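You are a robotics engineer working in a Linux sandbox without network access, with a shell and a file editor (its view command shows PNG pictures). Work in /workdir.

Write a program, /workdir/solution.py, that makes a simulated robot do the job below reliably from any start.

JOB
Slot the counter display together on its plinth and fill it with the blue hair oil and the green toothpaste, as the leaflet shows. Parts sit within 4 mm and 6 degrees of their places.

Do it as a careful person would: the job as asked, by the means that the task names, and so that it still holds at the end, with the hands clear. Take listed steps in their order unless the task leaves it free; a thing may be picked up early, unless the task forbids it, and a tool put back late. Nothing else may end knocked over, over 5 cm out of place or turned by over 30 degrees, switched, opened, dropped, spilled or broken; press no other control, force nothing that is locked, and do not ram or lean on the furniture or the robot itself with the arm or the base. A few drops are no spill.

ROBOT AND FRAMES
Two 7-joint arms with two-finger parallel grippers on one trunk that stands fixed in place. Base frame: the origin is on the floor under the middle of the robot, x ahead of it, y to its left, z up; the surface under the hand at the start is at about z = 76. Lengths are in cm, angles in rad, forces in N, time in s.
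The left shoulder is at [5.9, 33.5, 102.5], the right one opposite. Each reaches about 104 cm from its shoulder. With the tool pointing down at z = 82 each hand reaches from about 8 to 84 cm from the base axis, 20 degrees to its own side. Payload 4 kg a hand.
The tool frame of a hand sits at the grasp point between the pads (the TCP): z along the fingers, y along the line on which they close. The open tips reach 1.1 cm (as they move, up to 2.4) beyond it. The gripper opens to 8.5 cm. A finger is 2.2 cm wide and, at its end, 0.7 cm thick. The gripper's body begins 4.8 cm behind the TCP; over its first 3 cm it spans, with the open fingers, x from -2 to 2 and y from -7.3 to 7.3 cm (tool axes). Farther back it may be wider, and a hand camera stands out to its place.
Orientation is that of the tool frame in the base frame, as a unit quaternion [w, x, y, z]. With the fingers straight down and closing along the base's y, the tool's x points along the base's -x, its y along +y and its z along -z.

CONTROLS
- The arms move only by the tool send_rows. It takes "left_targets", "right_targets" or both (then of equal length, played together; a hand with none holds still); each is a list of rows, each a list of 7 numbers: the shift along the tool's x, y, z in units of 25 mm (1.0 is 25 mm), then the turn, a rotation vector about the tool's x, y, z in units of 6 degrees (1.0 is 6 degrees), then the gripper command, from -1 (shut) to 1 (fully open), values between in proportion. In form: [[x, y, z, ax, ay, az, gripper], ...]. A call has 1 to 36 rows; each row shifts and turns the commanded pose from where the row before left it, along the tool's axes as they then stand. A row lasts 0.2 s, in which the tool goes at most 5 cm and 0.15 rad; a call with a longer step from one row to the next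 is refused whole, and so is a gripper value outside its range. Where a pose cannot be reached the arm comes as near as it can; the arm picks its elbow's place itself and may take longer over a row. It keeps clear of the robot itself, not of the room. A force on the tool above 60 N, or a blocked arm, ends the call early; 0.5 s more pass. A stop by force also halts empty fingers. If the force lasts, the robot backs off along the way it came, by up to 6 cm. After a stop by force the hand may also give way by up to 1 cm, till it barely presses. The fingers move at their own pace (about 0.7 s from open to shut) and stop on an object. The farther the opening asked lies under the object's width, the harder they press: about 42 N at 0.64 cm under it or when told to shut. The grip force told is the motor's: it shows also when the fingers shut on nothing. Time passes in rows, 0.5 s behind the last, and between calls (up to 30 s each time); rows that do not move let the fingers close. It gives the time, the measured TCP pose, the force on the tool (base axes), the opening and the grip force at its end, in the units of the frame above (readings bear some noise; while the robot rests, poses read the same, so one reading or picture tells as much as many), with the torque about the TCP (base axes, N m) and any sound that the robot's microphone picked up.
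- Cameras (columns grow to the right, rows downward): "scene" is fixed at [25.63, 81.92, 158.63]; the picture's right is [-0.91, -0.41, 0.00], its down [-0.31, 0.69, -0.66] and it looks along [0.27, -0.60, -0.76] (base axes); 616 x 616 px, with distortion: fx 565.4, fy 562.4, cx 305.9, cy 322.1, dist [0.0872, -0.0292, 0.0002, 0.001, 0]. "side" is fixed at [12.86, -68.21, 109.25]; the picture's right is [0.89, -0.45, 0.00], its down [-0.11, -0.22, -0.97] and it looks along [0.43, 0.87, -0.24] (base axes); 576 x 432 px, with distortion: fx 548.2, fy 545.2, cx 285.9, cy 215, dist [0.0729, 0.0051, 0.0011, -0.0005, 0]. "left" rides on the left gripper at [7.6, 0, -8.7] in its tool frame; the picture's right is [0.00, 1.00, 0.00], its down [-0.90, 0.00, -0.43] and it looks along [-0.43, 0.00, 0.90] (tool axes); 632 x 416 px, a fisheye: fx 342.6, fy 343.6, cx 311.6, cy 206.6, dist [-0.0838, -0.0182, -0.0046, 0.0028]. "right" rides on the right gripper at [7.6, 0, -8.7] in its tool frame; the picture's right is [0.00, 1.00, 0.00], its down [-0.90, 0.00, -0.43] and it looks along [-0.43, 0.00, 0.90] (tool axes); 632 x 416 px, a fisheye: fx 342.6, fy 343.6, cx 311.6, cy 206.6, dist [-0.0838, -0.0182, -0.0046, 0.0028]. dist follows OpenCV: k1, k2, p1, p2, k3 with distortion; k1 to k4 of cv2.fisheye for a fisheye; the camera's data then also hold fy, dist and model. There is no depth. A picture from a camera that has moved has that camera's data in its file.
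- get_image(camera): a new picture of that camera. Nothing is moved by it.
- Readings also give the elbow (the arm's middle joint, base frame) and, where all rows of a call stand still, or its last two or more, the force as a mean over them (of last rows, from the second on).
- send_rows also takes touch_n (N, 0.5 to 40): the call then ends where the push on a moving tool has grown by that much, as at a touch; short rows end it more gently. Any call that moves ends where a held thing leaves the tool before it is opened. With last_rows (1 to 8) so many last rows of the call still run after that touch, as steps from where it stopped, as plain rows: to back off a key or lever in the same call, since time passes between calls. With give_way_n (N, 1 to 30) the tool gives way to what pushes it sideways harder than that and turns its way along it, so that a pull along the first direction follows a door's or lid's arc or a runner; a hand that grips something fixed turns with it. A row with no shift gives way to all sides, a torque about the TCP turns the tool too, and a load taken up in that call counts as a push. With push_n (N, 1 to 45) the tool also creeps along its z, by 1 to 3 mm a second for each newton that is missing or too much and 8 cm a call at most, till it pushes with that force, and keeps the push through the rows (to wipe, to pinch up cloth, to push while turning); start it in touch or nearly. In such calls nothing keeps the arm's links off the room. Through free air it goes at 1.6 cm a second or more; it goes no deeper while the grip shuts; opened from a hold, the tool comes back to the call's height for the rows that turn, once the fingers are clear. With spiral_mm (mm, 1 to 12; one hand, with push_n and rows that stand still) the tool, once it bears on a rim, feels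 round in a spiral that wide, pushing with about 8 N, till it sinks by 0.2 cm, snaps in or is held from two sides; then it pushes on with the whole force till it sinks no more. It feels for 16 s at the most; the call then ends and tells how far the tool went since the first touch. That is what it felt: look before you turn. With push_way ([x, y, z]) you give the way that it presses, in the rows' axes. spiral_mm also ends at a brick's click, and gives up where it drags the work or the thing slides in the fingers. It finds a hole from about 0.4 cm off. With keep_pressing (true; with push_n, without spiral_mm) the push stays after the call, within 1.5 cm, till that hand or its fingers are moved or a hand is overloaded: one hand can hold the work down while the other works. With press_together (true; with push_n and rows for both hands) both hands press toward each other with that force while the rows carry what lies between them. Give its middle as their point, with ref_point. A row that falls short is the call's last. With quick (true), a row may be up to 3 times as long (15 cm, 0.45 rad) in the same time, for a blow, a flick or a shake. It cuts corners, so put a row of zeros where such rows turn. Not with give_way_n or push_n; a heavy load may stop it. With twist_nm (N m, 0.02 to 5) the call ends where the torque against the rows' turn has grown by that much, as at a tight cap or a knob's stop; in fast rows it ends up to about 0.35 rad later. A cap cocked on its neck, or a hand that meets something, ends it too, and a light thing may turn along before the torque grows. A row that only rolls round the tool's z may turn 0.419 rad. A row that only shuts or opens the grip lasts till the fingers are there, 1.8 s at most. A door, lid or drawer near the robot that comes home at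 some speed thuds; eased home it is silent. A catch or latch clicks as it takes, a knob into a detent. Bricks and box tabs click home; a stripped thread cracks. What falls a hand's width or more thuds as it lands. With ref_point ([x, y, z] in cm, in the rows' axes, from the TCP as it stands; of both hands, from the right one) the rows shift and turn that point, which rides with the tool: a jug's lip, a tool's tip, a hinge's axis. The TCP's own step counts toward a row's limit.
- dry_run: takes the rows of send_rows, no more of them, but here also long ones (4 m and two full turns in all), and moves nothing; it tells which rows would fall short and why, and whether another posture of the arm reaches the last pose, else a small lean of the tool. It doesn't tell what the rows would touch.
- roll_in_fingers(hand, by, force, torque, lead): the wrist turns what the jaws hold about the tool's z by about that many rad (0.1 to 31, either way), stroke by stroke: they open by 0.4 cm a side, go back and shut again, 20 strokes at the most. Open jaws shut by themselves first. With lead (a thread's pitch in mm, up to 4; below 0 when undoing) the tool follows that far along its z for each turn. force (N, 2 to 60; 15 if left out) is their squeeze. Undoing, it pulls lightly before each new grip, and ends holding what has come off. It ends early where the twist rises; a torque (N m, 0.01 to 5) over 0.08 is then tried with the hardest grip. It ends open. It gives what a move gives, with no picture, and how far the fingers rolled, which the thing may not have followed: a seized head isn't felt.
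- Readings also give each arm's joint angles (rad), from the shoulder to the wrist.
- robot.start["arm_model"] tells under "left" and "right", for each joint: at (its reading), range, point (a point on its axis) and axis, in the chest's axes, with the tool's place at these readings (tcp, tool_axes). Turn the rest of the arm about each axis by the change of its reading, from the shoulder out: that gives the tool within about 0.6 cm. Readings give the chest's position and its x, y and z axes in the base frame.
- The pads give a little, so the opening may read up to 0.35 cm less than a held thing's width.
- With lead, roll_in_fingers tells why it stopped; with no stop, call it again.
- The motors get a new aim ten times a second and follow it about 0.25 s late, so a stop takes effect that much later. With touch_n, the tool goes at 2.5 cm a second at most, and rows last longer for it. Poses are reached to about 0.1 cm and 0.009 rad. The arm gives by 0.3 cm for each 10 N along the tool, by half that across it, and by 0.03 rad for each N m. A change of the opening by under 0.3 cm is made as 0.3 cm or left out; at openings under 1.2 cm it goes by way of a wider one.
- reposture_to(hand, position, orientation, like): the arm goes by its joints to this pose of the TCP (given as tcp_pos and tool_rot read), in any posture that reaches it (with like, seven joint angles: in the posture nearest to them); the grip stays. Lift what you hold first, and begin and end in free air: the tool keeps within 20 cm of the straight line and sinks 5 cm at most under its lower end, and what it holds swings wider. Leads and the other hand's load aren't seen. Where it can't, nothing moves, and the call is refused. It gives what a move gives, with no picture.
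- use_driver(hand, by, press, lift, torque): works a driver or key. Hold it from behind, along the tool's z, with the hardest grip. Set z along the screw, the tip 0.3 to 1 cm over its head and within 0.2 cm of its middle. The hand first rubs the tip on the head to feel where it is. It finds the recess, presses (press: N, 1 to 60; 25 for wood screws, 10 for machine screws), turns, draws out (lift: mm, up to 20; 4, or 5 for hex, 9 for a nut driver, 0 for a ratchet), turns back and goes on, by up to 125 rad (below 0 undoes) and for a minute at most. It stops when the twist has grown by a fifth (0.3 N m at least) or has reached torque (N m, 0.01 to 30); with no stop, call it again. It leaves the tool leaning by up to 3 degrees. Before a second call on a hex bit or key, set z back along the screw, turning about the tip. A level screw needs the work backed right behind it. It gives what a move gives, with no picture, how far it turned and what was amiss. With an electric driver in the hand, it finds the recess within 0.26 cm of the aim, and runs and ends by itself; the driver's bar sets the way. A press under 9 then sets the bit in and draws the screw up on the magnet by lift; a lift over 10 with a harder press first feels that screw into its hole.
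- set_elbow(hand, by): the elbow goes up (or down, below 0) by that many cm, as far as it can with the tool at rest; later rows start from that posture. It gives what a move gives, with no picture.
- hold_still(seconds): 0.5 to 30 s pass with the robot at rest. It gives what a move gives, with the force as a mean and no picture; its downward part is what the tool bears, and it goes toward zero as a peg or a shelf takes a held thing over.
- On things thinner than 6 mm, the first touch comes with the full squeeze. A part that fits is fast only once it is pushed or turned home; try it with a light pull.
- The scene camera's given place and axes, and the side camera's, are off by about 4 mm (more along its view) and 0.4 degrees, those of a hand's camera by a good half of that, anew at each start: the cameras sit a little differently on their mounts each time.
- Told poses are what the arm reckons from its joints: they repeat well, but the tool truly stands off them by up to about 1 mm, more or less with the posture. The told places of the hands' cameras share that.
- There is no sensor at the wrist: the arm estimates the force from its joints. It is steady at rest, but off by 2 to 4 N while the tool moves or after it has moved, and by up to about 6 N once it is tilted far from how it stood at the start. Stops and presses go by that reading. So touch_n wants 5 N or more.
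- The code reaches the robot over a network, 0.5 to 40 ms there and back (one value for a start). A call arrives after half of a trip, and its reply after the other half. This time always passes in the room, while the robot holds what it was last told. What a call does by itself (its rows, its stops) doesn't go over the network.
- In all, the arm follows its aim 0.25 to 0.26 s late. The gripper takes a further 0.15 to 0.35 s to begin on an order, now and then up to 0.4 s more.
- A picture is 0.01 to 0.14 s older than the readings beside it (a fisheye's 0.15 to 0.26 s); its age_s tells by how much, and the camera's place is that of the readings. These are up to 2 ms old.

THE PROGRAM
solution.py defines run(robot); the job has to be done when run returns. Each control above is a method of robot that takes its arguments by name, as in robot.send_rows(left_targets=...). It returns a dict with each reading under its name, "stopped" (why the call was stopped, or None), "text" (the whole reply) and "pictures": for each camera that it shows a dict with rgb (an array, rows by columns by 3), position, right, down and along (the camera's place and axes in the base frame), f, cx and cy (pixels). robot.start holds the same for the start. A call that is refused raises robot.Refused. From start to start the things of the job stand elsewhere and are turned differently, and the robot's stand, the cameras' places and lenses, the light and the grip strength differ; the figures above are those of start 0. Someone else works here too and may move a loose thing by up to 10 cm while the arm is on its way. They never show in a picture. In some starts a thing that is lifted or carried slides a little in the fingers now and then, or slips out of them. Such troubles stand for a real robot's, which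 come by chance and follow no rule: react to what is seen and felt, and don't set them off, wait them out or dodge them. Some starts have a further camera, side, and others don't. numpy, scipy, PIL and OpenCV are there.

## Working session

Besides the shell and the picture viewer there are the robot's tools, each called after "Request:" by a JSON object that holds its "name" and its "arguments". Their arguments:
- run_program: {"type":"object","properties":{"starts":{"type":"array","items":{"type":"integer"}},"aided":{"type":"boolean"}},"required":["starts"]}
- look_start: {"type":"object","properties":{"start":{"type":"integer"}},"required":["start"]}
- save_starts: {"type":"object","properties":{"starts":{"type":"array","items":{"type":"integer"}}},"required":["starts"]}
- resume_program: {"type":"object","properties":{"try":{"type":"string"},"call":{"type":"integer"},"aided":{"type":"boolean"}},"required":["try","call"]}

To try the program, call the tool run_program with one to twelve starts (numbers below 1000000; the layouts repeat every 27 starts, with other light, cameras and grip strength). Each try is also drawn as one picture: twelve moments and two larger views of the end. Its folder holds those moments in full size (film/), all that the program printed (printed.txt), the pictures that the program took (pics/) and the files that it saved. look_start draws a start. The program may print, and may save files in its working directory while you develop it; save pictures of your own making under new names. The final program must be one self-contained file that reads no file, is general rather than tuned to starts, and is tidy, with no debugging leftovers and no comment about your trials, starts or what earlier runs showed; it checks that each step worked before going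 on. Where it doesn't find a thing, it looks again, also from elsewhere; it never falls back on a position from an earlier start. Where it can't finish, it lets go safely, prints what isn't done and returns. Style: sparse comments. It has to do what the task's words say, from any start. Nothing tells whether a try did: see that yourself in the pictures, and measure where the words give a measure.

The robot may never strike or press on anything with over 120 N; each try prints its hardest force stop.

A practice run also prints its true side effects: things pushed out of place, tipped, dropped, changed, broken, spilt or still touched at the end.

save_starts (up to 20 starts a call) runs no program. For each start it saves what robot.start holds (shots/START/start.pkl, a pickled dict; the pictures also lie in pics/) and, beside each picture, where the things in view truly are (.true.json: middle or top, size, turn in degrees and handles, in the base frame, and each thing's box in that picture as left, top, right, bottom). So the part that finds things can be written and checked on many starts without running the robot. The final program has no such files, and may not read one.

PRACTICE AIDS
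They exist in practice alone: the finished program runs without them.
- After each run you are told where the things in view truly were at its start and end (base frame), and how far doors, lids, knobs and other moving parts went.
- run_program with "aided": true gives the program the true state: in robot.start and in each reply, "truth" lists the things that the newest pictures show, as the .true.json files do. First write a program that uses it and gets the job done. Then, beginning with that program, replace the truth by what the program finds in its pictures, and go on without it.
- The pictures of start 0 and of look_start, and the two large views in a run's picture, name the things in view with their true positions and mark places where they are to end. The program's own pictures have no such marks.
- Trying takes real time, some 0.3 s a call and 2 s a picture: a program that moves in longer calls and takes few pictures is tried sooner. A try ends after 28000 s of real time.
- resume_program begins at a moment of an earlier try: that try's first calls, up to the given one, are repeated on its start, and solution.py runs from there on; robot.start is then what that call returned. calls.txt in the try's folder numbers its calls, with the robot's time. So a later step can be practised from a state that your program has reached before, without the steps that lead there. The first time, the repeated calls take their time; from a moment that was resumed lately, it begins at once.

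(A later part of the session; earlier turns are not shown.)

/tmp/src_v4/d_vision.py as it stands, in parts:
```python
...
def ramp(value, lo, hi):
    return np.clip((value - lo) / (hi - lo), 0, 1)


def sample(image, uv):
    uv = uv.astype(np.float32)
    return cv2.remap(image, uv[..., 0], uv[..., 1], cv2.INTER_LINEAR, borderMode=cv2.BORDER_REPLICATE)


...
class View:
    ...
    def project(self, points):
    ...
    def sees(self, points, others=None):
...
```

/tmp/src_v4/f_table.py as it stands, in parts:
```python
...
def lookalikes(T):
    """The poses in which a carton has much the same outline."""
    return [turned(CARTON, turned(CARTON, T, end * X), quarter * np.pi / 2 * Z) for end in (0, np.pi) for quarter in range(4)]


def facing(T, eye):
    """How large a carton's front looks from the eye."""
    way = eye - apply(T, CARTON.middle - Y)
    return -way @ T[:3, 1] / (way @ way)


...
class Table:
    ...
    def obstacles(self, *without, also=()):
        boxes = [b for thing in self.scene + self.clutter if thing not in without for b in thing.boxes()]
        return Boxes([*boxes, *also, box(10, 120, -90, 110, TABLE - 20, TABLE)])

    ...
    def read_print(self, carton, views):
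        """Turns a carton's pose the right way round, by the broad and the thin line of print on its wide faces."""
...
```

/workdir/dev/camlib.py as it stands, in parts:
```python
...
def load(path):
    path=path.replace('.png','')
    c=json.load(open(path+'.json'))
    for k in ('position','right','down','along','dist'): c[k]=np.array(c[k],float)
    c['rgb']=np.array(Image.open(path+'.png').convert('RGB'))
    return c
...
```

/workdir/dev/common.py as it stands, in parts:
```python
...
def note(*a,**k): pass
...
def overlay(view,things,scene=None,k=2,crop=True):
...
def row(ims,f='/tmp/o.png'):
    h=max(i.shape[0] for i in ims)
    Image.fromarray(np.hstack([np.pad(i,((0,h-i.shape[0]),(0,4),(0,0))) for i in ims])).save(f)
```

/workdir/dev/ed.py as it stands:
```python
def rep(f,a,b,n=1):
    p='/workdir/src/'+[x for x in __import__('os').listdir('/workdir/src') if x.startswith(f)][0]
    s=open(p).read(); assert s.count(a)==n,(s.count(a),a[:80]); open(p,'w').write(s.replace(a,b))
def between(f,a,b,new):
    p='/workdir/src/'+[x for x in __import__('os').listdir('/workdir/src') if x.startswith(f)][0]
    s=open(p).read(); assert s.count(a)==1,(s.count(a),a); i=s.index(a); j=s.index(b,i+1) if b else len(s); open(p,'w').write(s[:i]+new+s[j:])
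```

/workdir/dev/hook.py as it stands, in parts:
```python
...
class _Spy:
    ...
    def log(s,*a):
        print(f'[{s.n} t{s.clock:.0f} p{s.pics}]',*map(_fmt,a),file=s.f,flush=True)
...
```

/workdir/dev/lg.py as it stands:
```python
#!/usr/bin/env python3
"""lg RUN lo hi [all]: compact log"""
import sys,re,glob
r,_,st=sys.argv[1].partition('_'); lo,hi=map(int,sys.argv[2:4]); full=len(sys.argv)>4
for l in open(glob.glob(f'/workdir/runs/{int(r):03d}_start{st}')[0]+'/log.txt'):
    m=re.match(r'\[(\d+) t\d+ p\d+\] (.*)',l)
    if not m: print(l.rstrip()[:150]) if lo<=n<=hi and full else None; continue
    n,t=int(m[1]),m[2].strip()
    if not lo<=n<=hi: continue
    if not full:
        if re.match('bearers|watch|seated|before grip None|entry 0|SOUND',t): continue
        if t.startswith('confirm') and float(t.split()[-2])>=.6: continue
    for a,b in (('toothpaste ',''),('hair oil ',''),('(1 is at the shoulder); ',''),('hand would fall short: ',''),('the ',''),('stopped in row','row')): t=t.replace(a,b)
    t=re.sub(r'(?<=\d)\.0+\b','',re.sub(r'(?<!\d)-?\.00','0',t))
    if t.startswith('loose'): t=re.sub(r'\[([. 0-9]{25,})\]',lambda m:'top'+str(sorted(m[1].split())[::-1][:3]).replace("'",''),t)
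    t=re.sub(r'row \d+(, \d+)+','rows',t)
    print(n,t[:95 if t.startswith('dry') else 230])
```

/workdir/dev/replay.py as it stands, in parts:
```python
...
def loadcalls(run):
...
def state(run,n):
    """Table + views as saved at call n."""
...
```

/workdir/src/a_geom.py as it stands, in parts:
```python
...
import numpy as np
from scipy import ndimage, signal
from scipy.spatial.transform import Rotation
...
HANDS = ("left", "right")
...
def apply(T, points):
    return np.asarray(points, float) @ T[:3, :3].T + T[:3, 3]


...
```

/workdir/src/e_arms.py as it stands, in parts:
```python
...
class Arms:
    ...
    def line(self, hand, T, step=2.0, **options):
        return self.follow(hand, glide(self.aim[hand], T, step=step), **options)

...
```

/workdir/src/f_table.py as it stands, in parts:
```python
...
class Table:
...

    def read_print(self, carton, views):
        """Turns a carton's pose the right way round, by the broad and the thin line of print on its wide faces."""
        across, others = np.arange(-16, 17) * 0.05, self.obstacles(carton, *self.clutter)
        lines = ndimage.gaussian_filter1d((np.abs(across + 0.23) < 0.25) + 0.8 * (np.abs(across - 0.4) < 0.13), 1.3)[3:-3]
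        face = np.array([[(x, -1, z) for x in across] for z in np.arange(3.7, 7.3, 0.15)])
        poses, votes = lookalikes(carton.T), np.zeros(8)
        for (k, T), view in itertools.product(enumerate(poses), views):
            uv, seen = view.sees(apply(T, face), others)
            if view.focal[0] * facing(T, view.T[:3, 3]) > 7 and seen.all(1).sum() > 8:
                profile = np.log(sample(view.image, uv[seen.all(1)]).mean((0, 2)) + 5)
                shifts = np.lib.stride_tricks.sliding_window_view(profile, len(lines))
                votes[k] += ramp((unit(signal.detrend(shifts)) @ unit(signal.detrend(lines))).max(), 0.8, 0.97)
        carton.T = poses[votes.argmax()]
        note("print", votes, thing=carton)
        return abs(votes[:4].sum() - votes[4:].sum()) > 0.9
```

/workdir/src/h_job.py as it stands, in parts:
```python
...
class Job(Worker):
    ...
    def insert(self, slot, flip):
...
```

```bash
cd /workdir; cat src/d_vision.py
```

```text
# ---------------------------------------------------------------- pictures

# hue and its tolerance in degrees, saturation from and to, greatest brightness against the table cloth
COLOURS = {"red": (2, 11, 0.15, 0.4, 2), "wood": (26, 11, 0.12, 0.3, 2), "yellow": (47, 9, 0.2, 0.45, 2),
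           "green": (102, 25, 0.14, 0.3, 2), "teal": (178, 14, 0.25, 0.5, 2), "blue": (204, 10, 0.22, 0.45, 2),
           "navy": (228, 15, 0.12, 0.36, 0.85)}


def ramp(value, lo, hi):
    return np.clip((value - lo) / (hi - lo), 0, 1)


def sample(image, uv):
    uv = uv.astype(np.float32)
    return cv2.remap(image, uv[..., 0], uv[..., 1], cv2.INTER_LINEAR, borderMode=cv2.BORDER_REPLICATE)


class Unknown:
    """A pose to be estimated, and its spread about where it is expected, along and about its own axes."""

    def __init__(self, T, spread):
        self.T, self.expected, self.spread = T.copy(), T.copy(), np.maximum(spread, 1e-5)


class View:
    """A picture. The camera truly stands at its told place, moved by its mount's error and by the arm's."""

    def __init__(self, name, picture, mount, readings):
        self.name, self.data, self.mount = name, picture, mount
        u, _, v = np.linalg.svd(np.c_[picture["right"], picture["down"], picture["along"]])
        self.told = pose(picture["position"], u @ v)
        self.sag = Unknown(np.eye(4), np.repeat([0.05, 0.0015], 3))
        self.focal = np.array([picture["f"], picture.get("fy", picture["f"])])
        self.centre = np.array([picture["cx"], picture["cy"]])
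        self.size = np.array(picture["rgb"].shape[1::-1])
        boxes = []
        for hand in HANDS:
            own = moved(tool_pose(readings, hand), finger_boxes(readings[hand + "_width"]))
            boxes += own if hand == name else arm_boxes(readings, hand)
        self.robot = Boxes(boxes)
        self.image = cv2.GaussianBlur(np.asarray(picture["rgb"], np.float32), (0, 0), 0.6)
        self.slopes = [cv2.Scharr(self.image, -1, dx, 1 - dx) / 32 for dx in (1, 0)]
        self.hsv = cv2.cvtColor(cv2.GaussianBlur(self.image, (0, 0), 0.5) / self.white(), cv2.COLOR_RGB2HSV)
        self.maps = {}

    @property
    def T(self):
        return self.told @ self.mount.T @ self.sag.T

    def white(self):
        uv, seen = self.project(lattice([box(35, 75, -30, 60, TABLE, TABLE)], 1.0))
        cloth = self.at(self.image, uv[seen]) if seen.sum() > 100 else self.image[::8, ::8].reshape(-1, 3)
        return np.maximum(np.median(cloth[cloth.min(1) >= np.percentile(cloth.min(1), 75)], 0), 30)

    def at(self, image, uv):
        uv = np.clip(np.round(uv), 0, self.size - 1).astype(int)
        return image[uv[..., 1], uv[..., 0]]

    def colour(self, name):
        if name not in self.maps:
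            hue, tolerance, pale, full, bright = COLOURS[name]
            off = np.abs((self.hsv[..., 0] - hue + 180) % 360 - 180)
            self.maps[name] = (ramp(off, 1.4 * tolerance, 0.7 * tolerance) * ramp(self.hsv[..., 1], pale, full)
                               * ramp(self.hsv[..., 2], bright + 0.2, bright) * ramp(self.hsv[..., 2], 0.04, 0.12))
        return self.maps[name]

    def project(self, points):
        q = apply(inv(self.T), points)
        k = np.r_[self.data.get("dist", []), np.zeros(5)]
        r = np.hypot(q[..., 0], q[..., 1]) + 1e-9
        angle = np.arctan2(r, q[..., 2])
        if self.data.get("model") == "fisheye":
            a2 = angle ** 2
            flat = q[..., :2] * (angle * (1 + a2 * (k[0] + a2 * (k[1] + a2 * (k[2] + a2 * k[3])))) / r)[..., None]
        else:
            x, y = (q[..., i] / np.maximum(q[..., 2], 1e-3) for i in (0, 1))
            r2 = x * x + y * y
            gain = 1 + r2 * (k[0] + r2 * (k[1] + r2 * k[4]))
            flat = np.stack([x * gain + 2 * k[2] * x * y + k[3] * (r2 + 2 * x * x),
                             y * gain + k[2] * (r2 + 2 * y * y) + 2 * k[3] * x * y], -1)
        uv = flat * self.focal + self.centre
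        return uv, (angle < 0.98) & (uv > 3).all(-1) & (uv < self.size - 4).all(-1)

    def cast(self, things):
        """For each pixel, the distance to the robot or the first of the things, and that thing's number or -1."""
        pixels = np.stack(np.meshgrid(*(np.arange(1, n, 3.0) for n in self.size)), -1)
        lens = np.array([[self.focal[0], 0, self.centre[0]], [0, self.focal[1], self.centre[1]], [0, 0, 1]])
        model = cv2.fisheye if self.data.get("model") == "fisheye" else cv2
        flat = model.undistortPoints(pixels.reshape(-1, 1, 2), lens, np.array(self.data.get("dist", np.zeros(4)), float))[:, 0]
        far = apply(self.T, 300 * unit(np.c_[flat, np.ones(len(flat))]))
        depths = 300 * np.array([self.robot.hit(self.T[:3, 3], far, 0.2)] + [Boxes(t.boxes()).hit(self.T[:3, 3], far) for t in things])
        return [cv2.resize(layer.reshape(pixels.shape[:2]).astype(np.float32), self.size.tolist(), interpolation=cv2.INTER_NEAREST)
                for layer in (depths.min(0), depths.argmin(0) - 1)]

    def close_to(self, point):
        return np.linalg.norm(point - self.T[:3, 3]) < 45 and self.project(point)[1]

    def sees(self, points, others=None):
        uv, seen = self.project(points)
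        eye = self.T[:3, 3]
        seen[seen] = ~self.robot.hide(eye, points[seen], 0.15)
        if others is not None:
            seen[seen] = ~others.hide(eye, points[seen], 0.08)
        return uv, seen


class Outline:
    """The edges of a shape that a view should show, and what the picture holds across each of them."""

    def __init__(self, view, shape, T, others, reach):
        self.view = view
        eye = apply(inv(T), view.T[:3, 3])
        sight = unit(eye - shape.points)
        front1, front2 = ((sight * n).sum(1) > 0 for n in (shape.n1, shape.n2))
        i = np.flatnonzero((front1 != front2) | (shape.sharp & front1))
        i = i[~shape.solid.hide(eye, shape.points[i], -0.03)]
        uv, seen = view.sees(apply(T, shape.points[i]), others)
        i, self.uv = i[seen], uv[seen]
        self.local, self.count = shape.points[i], len(i)
        if self.count < 8:
            return
        self.points = apply(T, self.local)
        jacobian = np.stack([view.project(self.points + 0.01 * a)[0] - self.uv for a in (X, Y, Z)], -1) / 0.01
        along = np.einsum("nij,nj->ni", jacobian, shape.along[i] @ T[:3, :3].T)
        outward = np.einsum("nij,nj->ni", jacobian, shape.outward[i] @ T[:3, :3].T)
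        normal = unit(along[:, ::-1] * [1, -1])
        self.normal = normal * np.where((normal * outward).sum(1) < 0, -1, 1)[:, None]
        self.gain = np.einsum("ni,nij->nj", self.normal, jacobian)
        self.zoom = np.maximum(np.linalg.norm(self.gain, axis=1) / 14, 1)
        beside = self.points + 2.5 * self.gain / (self.gain ** 2).sum(1, keepdims=True)
        self.rim = (front1 != front2)[i] & ~shape.solid.hide(eye, eye + 3 * (apply(inv(T), beside) - eye)) | shape.printed[i]
        self.weight = np.minimum(np.linalg.norm(along, axis=1) / 3, 1) * np.where(self.rim, 1, 0.5)
        self.steps = np.arange(-reach, reach + 0.1, 0.5)
        across = self.uv[:, None] + self.steps[:, None] * self.normal[:, None]
        slope = sum(sample(s, across) * self.normal[:, None, k, None] for k, s in enumerate(view.slopes))
        tint = slope - slope.mean(-1, keepdims=True)
        self.contrast = np.sqrt((slope ** 2).mean(-1) + 3 * (tint ** 2).mean(-1))
        paint = sample(view.colour(shape.colour), across)
        falls = -ndimage.gaussian_filter1d(paint, 2.5, axis=1, order=1, mode="nearest") * 6
        self.merit = self.contrast / (self.contrast + 12) + 0.6 * falls * self.rim[:, None]

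    def motion(self, T, points):
        """Pixels across each edge for each unit of shift and turn in the frame T."""
        gain = self.gain @ T[:3, :3]
        return np.c_[gain, np.cross(apply(inv(T), points), gain)]

    def match(self, width):
        c = self.contrast
        peak = (c[:, 1:-1] >= c[:, :-2]) & (c[:, 1:-1] > c[:, 2:]) & (c[:, 1:-1] > 2.5)
        worth = peak * np.maximum(self.merit[:, 1:-1], 0.01) * np.exp(-0.5 * (self.steps[1:-1] / width) ** 2)
        rows, k = np.arange(self.count), worth.argmax(1) + 1
        before, at, after = (c[rows, np.clip(k + d, 0, c.shape[1] - 1)] for d in (-2, 0, 2))
        self.miss = self.steps[k] + np.clip((after - before) / (2 * np.maximum(2 * at - before - after, 1e-3)), -0.5, 0.5)
        self.found = self.uv + self.miss[:, None] * self.normal
        self.trust = peak[rows, k - 1] * ramp(at, 2, 9)
        self.hit = self.trust * ramp(np.abs(self.miss) / self.zoom, 1.5, 0.7)


class Body(Unknown):
    """Things that are fitted to the pictures as one rigid whole."""

    def __init__(self, things, spread, frame=None):
        super().__init__(things[0].T if frame is None else frame, np.array(spread, float))
        self.members = [(thing, inv(self.T) @ thing.T) for thing in things]
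        self.support, self.shown, self.error, self.backing = 0.0, 0.0, self.spread, np.zeros(6)

    def put(self, T):
        self.T = T
        for thing, place in self.members:
            thing.T = T @ place

    def outlines(self, views, scene, reach):
        out = []
        for thing, _ in self.members:
            if thing.shape.colour is None:
                continue
            others = Boxes(b for other in scene if other is not thing for b in other.boxes())
            lines = [Outline(view, thing.shape, thing.T, others, reach) for view in views]
            out += [(thing, line) for line in lines if line.count >= 8]
        return out

    def grope(self, views, scene, rng):
        """Finds the best overlap of edges within the spread, by sampling from coarse to fine."""
        mean, root = offset(self.expected, self.T) / self.spread, np.eye(6) * 1.3
        for _ in range(2):
            start = mean
            lines = [line for _, line in self.outlines(views, scene, 24)]
            if not lines:
                return
            motion = np.vstack([line.motion(self.T, line.points) for line in lines]) * self.spread
            merit = np.vstack([line.merit * line.weight[:, None] for line in lines]).astype(np.float32)
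            weight = np.concatenate([line.weight for line in lines])
            some = rng.permutation(len(motion))[:700]
            motion, merit = motion[some], merit[some] / weight[some].sum()
            last = merit.shape[1] - 1
            for _ in range(5):
                blur = np.clip(0.6 * np.sqrt(((motion @ root) ** 2).sum(1).mean()), 0.5, 4)
                table = ndimage.gaussian_filter1d(merit, blur, axis=1)
                table[:, [0, -1]] = 0
                tries = mean + rng.standard_normal((700, 6)) @ root.T
                cells = np.clip((2 * (tries - start) @ motion.T + last / 2 + 0.5).astype(np.int32), 0, last)
                score = table.ravel()[cells + np.arange(len(some)) * (last + 1)].sum(1) - 0.003 * (tries ** 2).sum(1)
                best = tries[np.argsort(-score)[:35]]
                mean = best[:12].mean(0)
                root = np.linalg.cholesky((best - mean).T @ (best - mean) / len(best) + 1e-6 * np.eye(6))
            self.put(self.expected @ nudge(mean * self.spread))


def adjust(matches, unknowns, scale):
    """Robust least squares over bodies and cameras; gives the covariance."""
    slot = {id(u): slice(6 * k, 6 * k + 6) for k, u in enumerate(unknowns)}
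    stiffness = np.concatenate([u.spread for u in unknowns]) ** -2.0
    for _ in range(3):
        H = np.diag(stiffness)
        g = -stiffness * np.concatenate([offset(u.expected, u.T) for u in unknowns])
        for body, thing, line in matches:
            points = apply(thing.T, line.local)
            miss = ((line.found - line.view.project(points)[0]) * line.normal).sum(1)
            weight = line.weight * line.trust / (1 + (miss / scale) ** 2) ** 2
            camera = -line.motion(line.view.T, points)
            terms = [(slot[id(u)], J) for u, J in ((body, line.motion(body.T, points)), (line.view.mount, camera),
                                                   (line.view.sag, camera)) if id(u) in slot]
            for a, Ja in terms:
                g[a] += Ja.T @ (weight * miss)
                for b, Jb in terms:
                    H[a, b] += (Ja.T * weight) @ Jb
        step = np.linalg.solve(H, g)
        for u in unknowns:
            u.T = u.T @ nudge(step[slot[id(u)]])
            if isinstance(u, Body):
                u.put(u.T)
    return np.linalg.inv(H)


def settle(bodies, views, scene, cameras=(), widths=(2.0, 1.3, 1.0)):
    """Draws the bodies, and the given camera errors, to the nearest edges, and notes how well they then fit."""
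    def matches(width):
        found = [(body, thing, line) for body in bodies for thing, line in body.outlines(views, scene, 6)]
        for _, _, line in found:
            line.match(width)
        return found

    for width in widths:
        error = np.sqrt(np.diag(adjust(matches(width), [*bodies, *cameras], width)))
    final = matches(1.0)
    for k, body in enumerate(bodies):
        lines = [line for owner, _, line in final if owner is body]
        body.error = error[6 * k:6 * k + 6]
        body.shown = sum((line.weight * line.rim).sum() for line in lines)
        body.support = sum((line.weight * line.rim) @ line.hit for line in lines) / (body.shown + 2)
        if lines:
            stake = np.vstack([np.abs(line.motion(body.T, line.points)) * (line.weight / line.zoom)[:, None] for line in lines])
            body.backing = np.concatenate([line.hit for line in lines]) @ stake / (stake.sum(0) + 1e-6)


class Thing:
    def __init__(self, name, shape, T=None):
        self.name, self.shape, self.T = name, shape, T

    def boxes(self):
        return [] if self.T is None else moved(self.T, self.shape.boxes)

    @property
    def middle(self):
        return apply(self.T, self.shape.middle)


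class Scan:
    """Where above the table the colours lie, as several views agree on it. Known things are left out."""
    CELL, CORNER = 0.5, np.array([12, -60, TABLE])

    def __init__(self, views, known):
        self.views, self.known = views, [thing for thing in known if thing.T is not None]
        self.casts = [view.cast(self.known) for view in views]
        self.sights, self.paints, self.levels = {}, {}, {}
        self.grid = self.CORNER[:2] + self.CELL * np.dstack(np.mgrid[:176, :300])

    def sight(self, view, depth, z):
        points = np.dstack([self.grid, np.full(self.grid.shape[:2], z)])
        uv, seen = view.project(points)
        return uv.astype(np.float32), seen & (np.linalg.norm(points - view.T[:3, 3], axis=-1) < view.at(depth, uv) + 0.3)

    def paint(self, view, owner, colour):
        taken = np.isin(owner, [k for k, thing in enumerate(self.known) if thing.shape.colour == colour])
        free = cv2.erode(np.float32(~taken), np.ones((9, 9)))
        filled = cv2.erode(cv2.dilate(view.colour(colour) * free, np.ones((7, 7))), np.ones((5, 5)))
        return np.dstack([filled * free, free])

    def level(self, colour, z):
        z = round(z * 2) / 2
        if z not in self.sights:
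            self.sights[z] = [self.sight(view, depth, z) for view, (depth, _) in zip(self.views, self.casts)]
        if colour not in self.paints:
            self.paints[colour] = [self.paint(view, owner, colour) for view, (_, owner) in zip(self.views, self.casts)]
        if (colour, z) not in self.levels:
            looks = np.array([sample(paint, uv) * seen[..., None] for paint, (uv, seen) in zip(self.paints[colour], self.sights[z])])
            votes, voters = looks[..., 0], looks[..., 1]
            mean = np.expm1(np.log1p(4 * votes).sum(0) / (0.7 + voters.sum(0))) / 4
            self.levels[colour, z] = (mean * ramp(votes.sum(0), 0.5, 1.5)).astype(np.float32)
        return self.levels[colour, z]

    def volume(self, colour):
        return np.dstack([self.level(colour, TABLE + self.CELL * k) for k in range(46)])

    def spot(self, colour, near):
        """The middle of the strongest patch of a colour, by preference close to a point."""
        volume = ndimage.gaussian_filter(self.volume(colour) ** 2, 1.5)
        volume *= (0.3 + ramp(np.linalg.norm(self.grid - near[:2], axis=-1), 45, 15))[..., None]
        return self.CORNER + self.CELL * np.array(np.unravel_index(volume.argmax(), volume.shape)) if volume.max() > 0.01 else None

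    def tumble(self, shape, spot, rng):
        """Poses, turned any way, in which a shape covers its colours round a spot; best first."""
        volume, corners = self.volume(shape.colour), lattice(shape.boxes, 30) - shape.middle

        def score(turns, middles, count):
            cells = (turns @ (shape.paint[:count] - shape.middle).T + (middles - self.CORNER)[..., None]) / self.CELL
            lowest = (turns[:, 2] @ corners.T).min(1) + middles[:, 2]
            return ndimage.map_coordinates(volume, cells.swapaxes(0, 1), order=1).mean(1) - 0.3 * np.maximum(TABLE - lowest, 0)

        cells = np.argwhere(volume > 0.02)
        odds = volume[tuple(cells.T)] ** 3.0 * np.exp(-np.sum((self.CORNER + self.CELL * cells - spot) ** 2, axis=1) / 20)
        anchors = self.CORNER + self.CELL * rng.choice(cells, 40000, p=odds / odds.sum())
        turns = Rotation.from_quat(rng.standard_normal((40000, 4))).as_matrix()
        square = Rotation.create_group("O").as_matrix()[rng.integers(24, size=20000)]
        turns[::2] = Rotation.from_rotvec(rng.uniform(0, 2 * np.pi, (20000, 1)) * Z).as_matrix() @ square
        middles = anchors - (turns @ (rng.choice(shape.paint, 40000) - shape.middle)[..., None])[..., 0]
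        scores = score(turns, middles, 40)
        for keep, step in ((300, 1.0), (150, 0.5), (100, 0.25), (100, 0.1)):
            best = np.argsort(-scores)[:keep]
            turns, middles = turns[best], middles[best]
            scores = score(turns, middles, 150)
            for _ in range(60):
                noise = rng.standard_normal((keep, 6)) * step * (rng.random((keep, 6)) < 0.5)
                tries = turns @ Rotation.from_rotvec(0.25 * noise[:, 3:]).as_matrix(), middles + (turns @ noise[:, :3, None])[..., 0]
                new = score(*tries, 150)
                better = new > scores
                turns[better], middles[better], scores[better] = tries[0][better], tries[1][better], new[better]
        found = []
        for k in np.argsort(-scores):
            T = pose(middles[k] - turns[k] @ shape.middle, turns[k])
            marks = apply(T, shape.hull[::7])
            if all(np.linalg.norm(marks[:, None] - apply(other, shape.hull), axis=-1).min(1).max() > 1.2 for _, other in found):
                found.append((scores[k], T))
        return found

    def search(self, members, count, near=None, radius=None):
        """The likeliest poses on the table for a rigid group of (shape, place in the group), best first."""
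        marks = [(shape.colour, point, 1 / len(members) / len(points)) for shape, place in members
                 for points in [apply(place, shape.paint[:200 // len(members)])] for point in points]
        rows, columns = self.grid.shape[:2]
        pad = int(max(np.hypot(*point[:2]) for _, point, _ in marks) / self.CELL) + 2
        padded = {key: np.pad(self.level(key[0], TABLE + key[1] / 2), pad)
                  for key in {(colour, round(point[2] * 2)) for colour, point, _ in marks}}
        yaws = np.arange(0, 360, 4) * DEG
        scores = np.zeros((len(yaws), rows, columns), np.float32)
        for score, yaw in zip(scores, yaws):
            turn = rot(yaw * Z)
            for colour, point, share in marks:
                i, j = pad + np.round((turn @ point)[:2] / self.CELL).astype(int)
                score += np.float32(share) * padded[colour, round(point[2] * 2)][i:i + rows, j:j + columns]
        if near is not None:
            scores *= np.linalg.norm(self.grid - near[:2], axis=-1) < radius
        found = []
        for _ in range(count):
            k, i, j = np.unravel_index(scores.argmax(), scores.shape)
            found.append((float(scores[k, i, j]), pose([*self.grid[i, j], TABLE], rot(yaws[k] * Z))))
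            scores[np.abs(wrap(yaws - yaws[k])) < 14 * DEG, max(i - 4, 0):i + 5, max(j - 4, 0):j + 5] = 0
        return found

    def blob(self, colour, heights):
        """The strongest patch of a colour at these heights, as points on the table."""
        level = cv2.GaussianBlur(np.mean([self.level(colour, TABLE + h) for h in heights], 0), (0, 0), 2)
        if level.max() < 0.1:
            return None
        labels, _ = ndimage.label(level > 0.72 * level.max())
        return self.grid[labels == labels.flat[level.argmax()]]
```

```bash
cd /workdir; sed -n 48,66p dev/replay.py; sed -n 12,30p dev/common.py; cat > /tmp/t1.py <<'E'
import sys; sys.path.insert(0,'/workdir/dev')
from replay import *
s=state('16_21',562); tb,th=s['tb'],s['thing']
calls=loadcalls('16_21')
idx=[i for i,c in enumerate(calls) if c[0]=='get_image']
vs=[s['view'](i) for i in idx if 555<i<590]
print([(v.n,v.name) for v in vs])
vs=[v for v in vs if v.name in HANDS]
row([overlay(v,[th],tb.scene,k=3) for v in vs[-5:]])
E
python3 /tmp/t1.py
```

```text
def state(run,n):
    """Table + views as saved at call n."""
    r,_,st=str(run).partition('_'); d=glob.glob(f'/workdir/runs/{int(r):03d}_start'+(st or '*'))[0]
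    s=pickle.load(open(f'{d}/state_{n}.pkl','rb')); calls=loadcalls(run); tb=Table()
    for t,T in zip(tb.scene,s['T']): t.T=T
    tb.clutter=[Thing('c',Bulk(*b),T) for b,T in s['clutter']]; tb.placed={tb.scene[i]:v for i,v in s['placed'].items()}
    mounts={n:Unknown(T,np.repeat([.25,.005],3)) for n,T in s['mounts'].items()}
    nows=[];num=[];k=0
    for name,_,c in calls:
        if c and 'left_tcp_pos' in c: now=c
        k+=name!='start' and c is not None
        nows.append(now); num.append(k)
    def view(i,cam=None):
        if cam is None: i=num.index(i); cam,=calls[i][2]['pictures']
        v=View(cam,calls[i][2]['pictures'][cam],mounts[cam],nows[i]); v.n=num[i]; v.now=nows[i]; v.truth=calls[i][2].get('truth'); return v
    s.update(tb=tb,view=view,calls=calls,views=[view(*v) for v in s['views']],thing=None if s['thing'] is None else tb.scene[s['thing']],
        pics=[(num[i],*c[2]['pictures']) for i,c in enumerate(calls) if c[0]=='get_image'])
    return s
def things_of(v): return [t for t in (v.truth['things'] if isinstance(v.truth,dict) else v.truth) or [] if t['name'] in NAMES]
def overlay(view,things,scene=None,k=2,crop=True):
    im=cv2.resize(np.asarray(view.data['rgb']),None,fx=k,fy=k,interpolation=cv2.INTER_CUBIC); allp=[]
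    for t in things:
        if t.T is None or t.shape.colour is None: continue
        l=Outline(view,t.shape,t.T,Boxes(b for o in (scene or things) if o is not t for b in o.boxes()),4)
        if l.count<8: continue
        l.match(1.0); allp.append(l.uv)
        for p,m,tr in zip(l.uv,l.miss,l.trust):
            cv2.circle(im,tuple(np.round(((p+.5)*k-.5)*16).astype(int)),12,(0,255,0) if abs(m)<1 and tr>.3 else (255,0,255),-1,cv2.LINE_AA,4)
    if crop and allp:
        p=np.vstack(allp)*k; a=np.maximum(p.min(0)-30,0).astype(int); b=(p.max(0)+30).astype(int); im=im[a[1]:b[1],a[0]:b[0]]
    return im[::-1,::-1] if view.name in HANDS else im
def row(ims,f='/tmp/o.png'):
    h=max(i.shape[0] for i in ims)
    Image.fromarray(np.hstack([np.pad(i,((0,h-i.shape[0]),(0,4),(0,0))) for i in ims])).save(f)
[(558, 'left'), (562, 'left'), (566, 'left'), (570, 'left'), (577, 'left'), (589, 'scene')]
```

View /tmp/o.png

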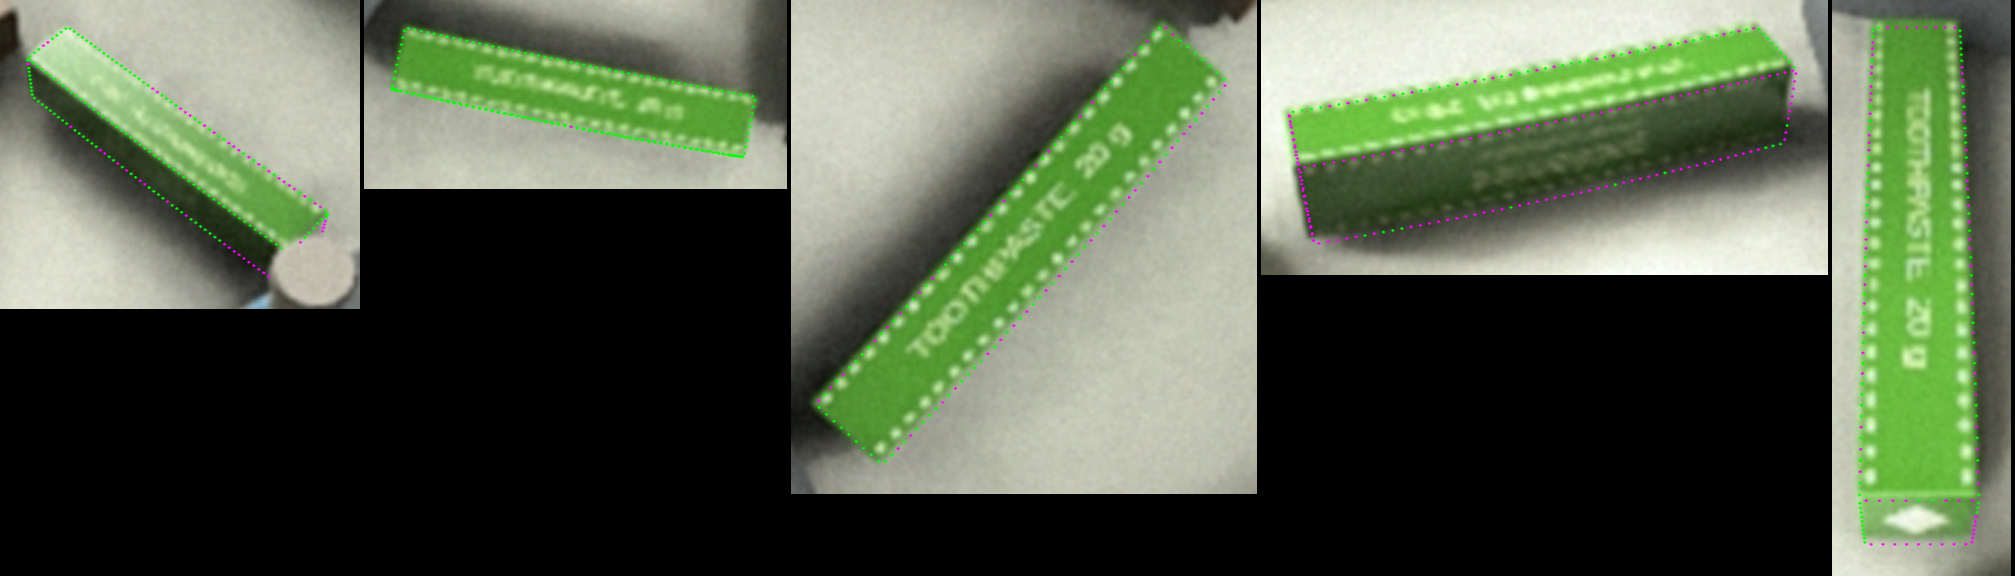

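```bash
cd /workdir; for r in 16_21 16_22; do python3 dev/lg.py $r 0 2000 | grep -E "PLACED carton|print|FORCED|TROUBLE|FINAL" | cut -c1-110 | uniq; done
```

```text
222 FORCED DROP carton 5 24
223 TROUBLE carton slipped out of fingers
240 print [0 0 0 1.57 0 0 0 .63] | T 61.6 11.5 77 y-163 t90 d[.01 .01 -.04] 0.9 myt89
262 FORCED DROP carton 13 24
263 TROUBLE carton slipped out of fingers
280 print [0 0 0 0 0 0 3 0] | T 53.6 8.3 76.9 y-40 t90 d[-.05 -.12 .08] -0.1 myt90
318 PLACED carton 2 | T 53.2 26.5 83.7 y-169 t0 d[-.07 -.06 .05] -0.2
336 FORCED DROP carton 9 21
337 TROUBLE carton slipped out of fingers
354 print [0 0 0 0 0 0 3 0] | T 57.1 11.3 76.9 y-167 t90 d[-.04 .03 .09] -0.7 myt90
414 PLACED carton 1 | T 49.4 25.8 83.7 y-170 t0 d[.14 -.03 .05] 0.8
433 TROUBLE carton slipped out of fingers
502 PLACED carton 0 | T 45.8 25.2 83.7 y10 t0 d[.06 -.06 .03] 0.8
543 PLACED carton -1 | T 42 24.4 83.7 y10 t0 d[.02 -.04 .08] 0.6
543 TROUBLE no arm can bring carton to its place
562 print [0 0 0 0 0 0 0 0] | T 61.6 11.5 77 y45 t90 d[.07 -.01 -.07] -27 myt90
566 print [0 0 0 0 0 0 0 0] | T 61.6 11.5 77 y45 t90 d[.07 -.01 -.07] -27 myt90
570 print [.81 0 0 0 0 .70 0 0] | T 61.6 11.5 77 y45 t90 d[.07 -.01 -.07] -27 myt90
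584 TROUBLE carton slipped out of fingers
602 print [0 0 0 0 0 0 0 0] | T 61.6 11.6 77 y108 t90 d[.03 -.01 -.06] -89.9 myt90
606 print [0 0 0 0 0 0 0 0] | T 61.6 11.6 77 y108 t90 d[.03 -.01 -.06] -89.9 myt90
610 print [.81 0 0 0 0 .67 0 0] | T 61.6 11.6 77 y108 t90 d[.03 -.01 -.06] -89.9 myt90
624 TROUBLE fingers did not get hold of carton
642 print [0 0 0 0 0 0 0 0] | T 61.7 11.6 77 y-170 t90 d[-.01 .01 -.07] 7.7 myt90
646 print [0 0 0 0 0 0 0 0] | T 61.7 11.6 77 y-170 t90 d[-.01 .01 -.07] 7.7 myt90
650 print [.78 0 0 0 0 .78 0 0] | T 61.7 11.6 77 y-170 t90 d[-.01 .01 -.07] -13.8 myt90
666 TROUBLE carton slipped out of fingers
683 print [0 0 0 0 0 0 0 0] | T 61.7 11.7 77 y97 t90 d[.01 -.02 -.09] 83 myt90
687 print [0 0 0 0 0 0 0 0] | T 61.7 11.7 77 y97 t90 d[.01 -.02 -.09] 83 myt90
691 print [.73 0 0 0 0 .55 0 0] | T 61.7 11.7 77 y97 t90 d[.01 -.02 -.09] 83 myt90
766 PLACED carton -2 | T 38.2 23.7 83.7 y10 t0 d[-.02 .10 .11] 0.6
868 FORCED DROP bottle 5 24
869 TROUBLE bottle slipped out of fingers
1075 FINAL [[.08 0] [.06 0] [.09 0] [.08 0] [.14 0] [.09 1] [.13 1] [.07 1] [.02 1] [.12 0] [.10 0] [.08 0] [.
246 PLACED carton 2 | T 57 16.3 83.7 y-179 t0 d[-.02 .06 0] 0.3
289 PLACED carton 1 | T 53.1 16 83.7 y-179 t0 d[.04 .10 .01] 0.3
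326 PLACED carton 0 | T 49.4 16 83.7 y1 t0 d[.09 .11 0] -0
346 FORCED DROP carton 1 26
347 TROUBLE carton slipped out of fingers
364 print [0 0 0 0 0 0 0 0] | T 66.5 -22.6 80.4 y-173 t90 d[-.11 .04 .02] -21.1 myt90
368 print [0 0 0 0 0 0 0 0] | T 66.5 -22.6 80.4 y-173 t90 d[-.11 .04 .02] -21.1 myt90
372 print [.90 0 0 0 0 .13 0 0] | T 66.5 -22.6 80.4 y-173 t90 d[-.11 .04 .02] -21.1 myt90
377 print [.90 0 0 0 0 .13 0 0] | T 66.5 -22.6 80.4 y-173 t90 d[-.11 .04 .02] -21.1 myt90
450 PLACED carton -1 | T 45.7 16 83.7 y-179 t0 d[0 -.04 .10] 0.1
488 PLACED carton -2 | T 42 15.9 83.7 y1 t0 d[-.10 .04 -.04] -0
549 FORCED DROP bottle 11 22
550 TROUBLE bottle slipped out of fingers
692 FORCED DROP bottle 6 23
693 TROUBLE bottle slipped out of fingers
786 TROUBLE bottle is not where it was
886 TROUBLE bottle did not stay in its place
1018 FINAL [[.09 0] [.06 0] [.08 1] [.05 1] [.07 1] [.14 1] [.11 1] [.07 1] [.17 1] [.09 0] [.06 1] [.05 1] [.
```

```bash
cd /workdir; cat > /tmp/t2.py <<'E'
import sys; sys.path.insert(0,'/workdir/dev')
from replay import *
ims=[];P=[]
for run,n in (('16_21',240),('16_21',562),('16_21',602),('16_22',364),('16_20',None),('16_21',280)):
    if n is None: continue
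    s=state(run,n); tb,th=s['tb'],s['thing']
    vs=[v for v in s['views'] if v.name in HANDS]+[s['view'](p[0]) for p in s['pics'] if n<p[0]<n+10]
    tb.read_print(th,vs)
    zs=np.arange(0,11.01,.05); xs=np.arange(-20,21)*.05
    face=np.array([[(x,-1.05,z) for z in zs] for x in xs])
    for k in (1,3):
        T=lookalikes(th.T)[k]
        for v in vs:
            uv,seen=v.sees(apply(T,face),tb.obstacles(th,*tb.clutter)); f=v.focal[0]*facing(T,v.T[:3,3])
            if f>7 and seen.mean()>.8:
                im=sample(v.image,uv); p=np.log(im[15:26].mean((0,2))+5); P.append(p)
                im=cv2.resize(np.clip(im,0,255).astype(np.uint8),None,fx=3,fy=2)
                pl=np.full((82,663,3),255,np.uint8); q=(p-p.min())/np.ptp(p)
                cv2.polylines(pl,[np.c_[np.arange(221)*3,80-78*q].astype(np.int32)],False,(0,0,0)); cv2.putText(pl,f'{run} {n} {f:.0f}',(3,12),0,.4,(255,0,0))
                for z in range(11): cv2.line(pl,(z*60,70),(z*60,82),(0,0,255))
                ims.append(np.hstack([im,pl]))
Image.fromarray(np.vstack(ims[:13])).save('/tmp/o.png'); np.save('/tmp/P.npy',P)
E
python3 /tmp/t2.py
```

```text
(no output)
```

View /tmp/o.png

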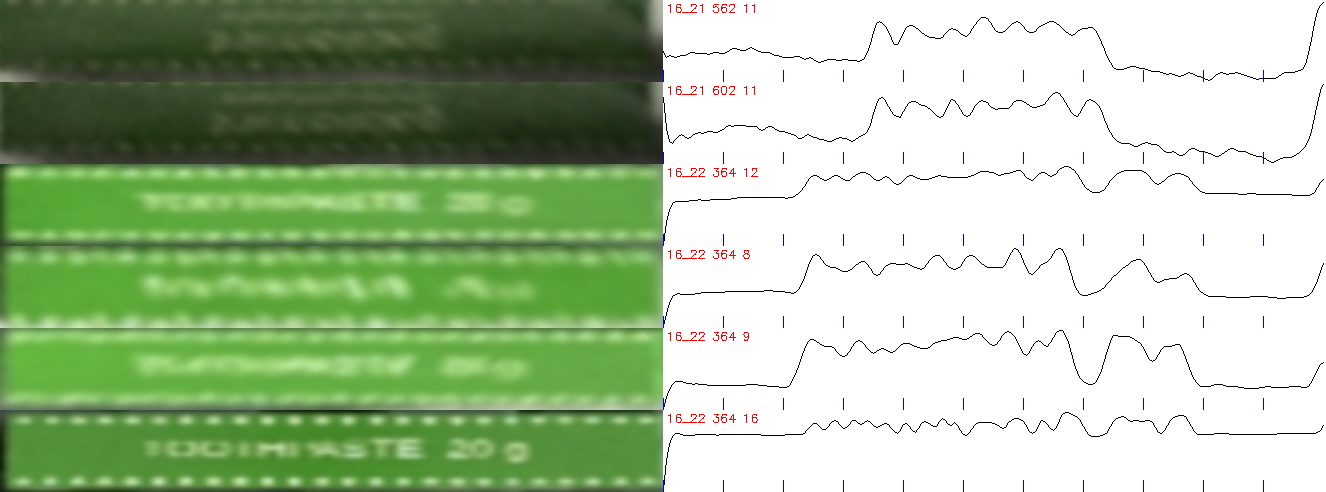

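```bash
cd /workdir; python3 - <<'E'
import sys; sys.path.insert(0,'dev')
from ed import *
between('f','    def read_print(',None,'''    def read_print(self, carton, views):
        """Turns a carton's pose the right way round, by the lines of print on its faces; true if they leave no doubt."""
        z, x = np.mgrid[1.3:9.71:0.05, -0.7:0.71:0.05]
        wide = (abs(z - 5.45) < 1.9) * ((abs(x + 0.23) < 0.25) + 0.8 * (abs(x - 0.4) < 0.13))
        narrow = (abs(z - 5.55) < 3.25) * (abs(z - 7.15) > 0.25) * (abs(x) < 0.25)
        inks = [ndimage.gaussian_filter(np.float32(ink), 1.3)[3:-3, 3:-3] for ink in (wide, narrow)]
        poses, others, votes = lookalikes(carton.T), self.obstacles(carton, *self.clutter), np.zeros(8)
        for (k, T), view in itertools.product(enumerate(poses), views):
            size = view.focal[0] * facing(T, view.T[:3, 3])
            if size > 6:
                uv, seen = view.sees(apply(T, np.dstack([x, 0 * x - 1, z])), others)
                face = np.float32(signal.detrend(np.log(sample(view.image, uv).mean(2) + 5), 0) if 0 else np.log(sample(view.image, uv).mean(2) + 5))
                face -= np.linspace(face[:15].mean(0), face[-15:].mean(0), len(face))
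                for quarter, ink in enumerate(inks):
                    likeness = cv2.matchTemplate(face, ink, cv2.TM_CCOEFF_NORMED).max()
                    votes[k // 4 * 4 + (k + quarter) % 2] += max(likeness, 0.3) * ramp(size, 5, 10) * (seen.mean() > 0.9)
        second, best = np.argsort(votes)[-2:]
        carton.T = poses[votes.argmax()]
        note("print", votes[[0, 1, 4, 5]], thing=carton)
        return votes[best] - votes[second] > 0.12
''')
rep('f','np.float32(signal.detrend(np.log(sample(view.image, uv).mean(2) + 5), 0) if 0 else np.log(sample(view.image, uv).mean(2) + 5))','np.log(sample(view.image, uv).mean(2) + 5)')
rep('a','from scipy import ndimage, signal','from scipy import ndimage')
E
grep -n "signal" src/*.py
cat > /tmp/t2.py <<'E'
import sys; sys.path.insert(0,'/workdir/dev')
import common,replay
from replay import *
import re
V=[]
def nt(*a,**k):
    if a[0]=='print': V.append(a[1])
Table.read_print.__globals__['note']=nt
np.set_printoptions(precision=2,suppress=True,linewidth=200)
ims=[]
for f in sorted(glob.glob('/workdir/runs/01[1-6]_*/log.txt')):
    run=str(int(f.split('/')[3][:3]))+'_'+f.split('start')[1].split('/')[0]
    for n in sorted({int(m[1]) for m in re.finditer(r'\[(\d+) t\d+ p\d+\] loose',open(f).read())}):
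        try: p=pickle.load(open(f.replace('log.txt',f'state_{n}.pkl'),'rb'))
        except Exception as e: continue
        if p['thing'] not in range(5,10): continue
        s=state(run,n); tb,th=s['tb'],s['thing']
        if th.T is None: continue
        vs=s['views']+[s['view'](p[0]) for p in s['pics'] if n<p[0]<n+9]
        ok=tb.read_print(th,vs); T=th.T; tb.read_print(th,vs); tot=V[-1]; each=[]
        for v in vs:
            th.T=T; tb.read_print(th,[v])
            if V[-1].any(): each.append(np.round(V[-1][0]-V[-1][1:],2))
        print(run,n,ok,tot,*each)
        face=np.array([[(x,-1.0,z) for z in np.arange(0,11.01,.05)] for x in np.arange(-20,21)*.05])
        c=[(v.focal[0]*facing(P,v.T[:3,3])*v.sees(apply(P,face),tb.obstacles(th,*tb.clutter))[1].mean(),k,i) for k,P in enumerate(lookalikes(T)[:4]) for i,v in enumerate(vs)]
        _,k,i=max(c); im=np.clip(sample(vs[i].image,vs[i].project(apply(lookalikes(T)[k],face))[0]),0,255).astype(np.uint8); cv2.putText(im,f'{n} {"WN"[k%2]}',(1,22),0,.33,(255,0,0)); ims.append(np.pad(im,((2,2),(2,2),(0,0))))
ims+=[0*ims[0]]*(-len(ims)%4)
Image.fromarray(np.vstack([np.hstack(ims[i:i+4]) for i in range(0,len(ims),4)])).save('/tmp/o.png')
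E
python3 /tmp/t2.py
```

```text
11_5 259 True [2.03 0.89 1.56 0.77] [0.21 0.09 0.24] [0.45 0.23 0.52] [0.48 0.15 0.51]
11_5 303 False [0.2  0.12 0.19 0.13] [0.09 0.01 0.08]
11_6 232 True [0.94 0.31 0.69 0.31] [0.22 0.09 0.22] [0.42 0.17 0.42]
11_6 301 False [0.1 0.1 0.1 0.1] [0. 0. 0.]
11_6 305 False [0. 0. 0. 0.]
11_6 417 True [1.96 1.04 1.29 0.91] [0.22 0.12 0.23] [0.34 0.34 0.44] [0.38 0.21 0.38]
11_6 468 True [2.51 1.25 1.98 1.22] [0.19 0.09 0.21] [0.42 0.04 0.41] [0.42 0.29 0.45] [0.22 0.12 0.24]
11_6 630 False [0. 0. 0. 0.]
11_6 637 False [0.07 0.07 0.07 0.07] [ 0. -0. -0.]
11_6 643 False [0.06 0.06 0.06 0.06] [0. 0. 0.]
11_6 664 False [0. 0. 0. 0.]
11_6 671 False [0.06 0.06 0.06 0.06] [ 0. -0. -0.]
11_6 677 False [0.06 0.06 0.06 0.06] [0. 0. 0.]
11_6 698 False [0. 0. 0. 0.]
11_7 364 False [0. 0. 0. 0.]
12_19 407 False [0. 0. 0. 0.]
16_20 454 True [2.05 1.28 1.85 0.75] [0.26 0.08 0.42] [0.18 0.03 0.29] [0.33 0.08 0.59]
16_21 240 True [2.06 1.44 1.82 1.  ] [0.06 0.09 0.21] [0.26 0.   0.42] [0.21 0.08 0.28] [0.08 0.07 0.14]
16_21 280 True [3.15 1.41 2.15 1.24] [0.45 0.29 0.49] [0.38 0.18 0.45] [0.39 0.21 0.37] [0.52 0.32 0.6 ]
16_21 354 True [3.18 1.61 2.3  1.47] [0.39 0.16 0.41] [0.34 0.19 0.42] [0.42 0.27 0.44] [0.42 0.26 0.44]
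16_21 452 False [0. 0. 0. 0.]
16_21 562 True [4.69 2.13 4.13 1.94] [0.4  0.06 0.39] [0.29 0.07 0.42] [0.45 0.11 0.63] [0.5  0.09 0.59] [0.91 0.23 0.72]
16_21 602 True [4.76 2.15 4.19 1.89] [0.42 0.07 0.46] [0.32 0.06 0.42] [0.48 0.1  0.61] [0.49 0.09 0.59] [0.91 0.23 0.77]
16_21 642 True [4.75 2.19 4.2  2.  ] [0.45 0.05 0.4 ] [0.29 0.06 0.42] [0.45 0.09 0.62] [0.49 0.09 0.59] [0.89 0.25 0.72]
16_21 683 True [4.72 2.18 4.1  1.95] [0.43 0.07 0.42] [0.35 0.08 0.44] [0.45 0.1  0.61] [0.49 0.11 0.6 ] [0.82 0.26 0.7 ]
16_22 364 True [3.27 1.53 2.98 1.2 ] [0.13 0.02 0.16] [0.43 0.07 0.63] [0.33 0.08 0.29] [0.37 0.07 0.5 ] [0.48 0.04 0.49]
```

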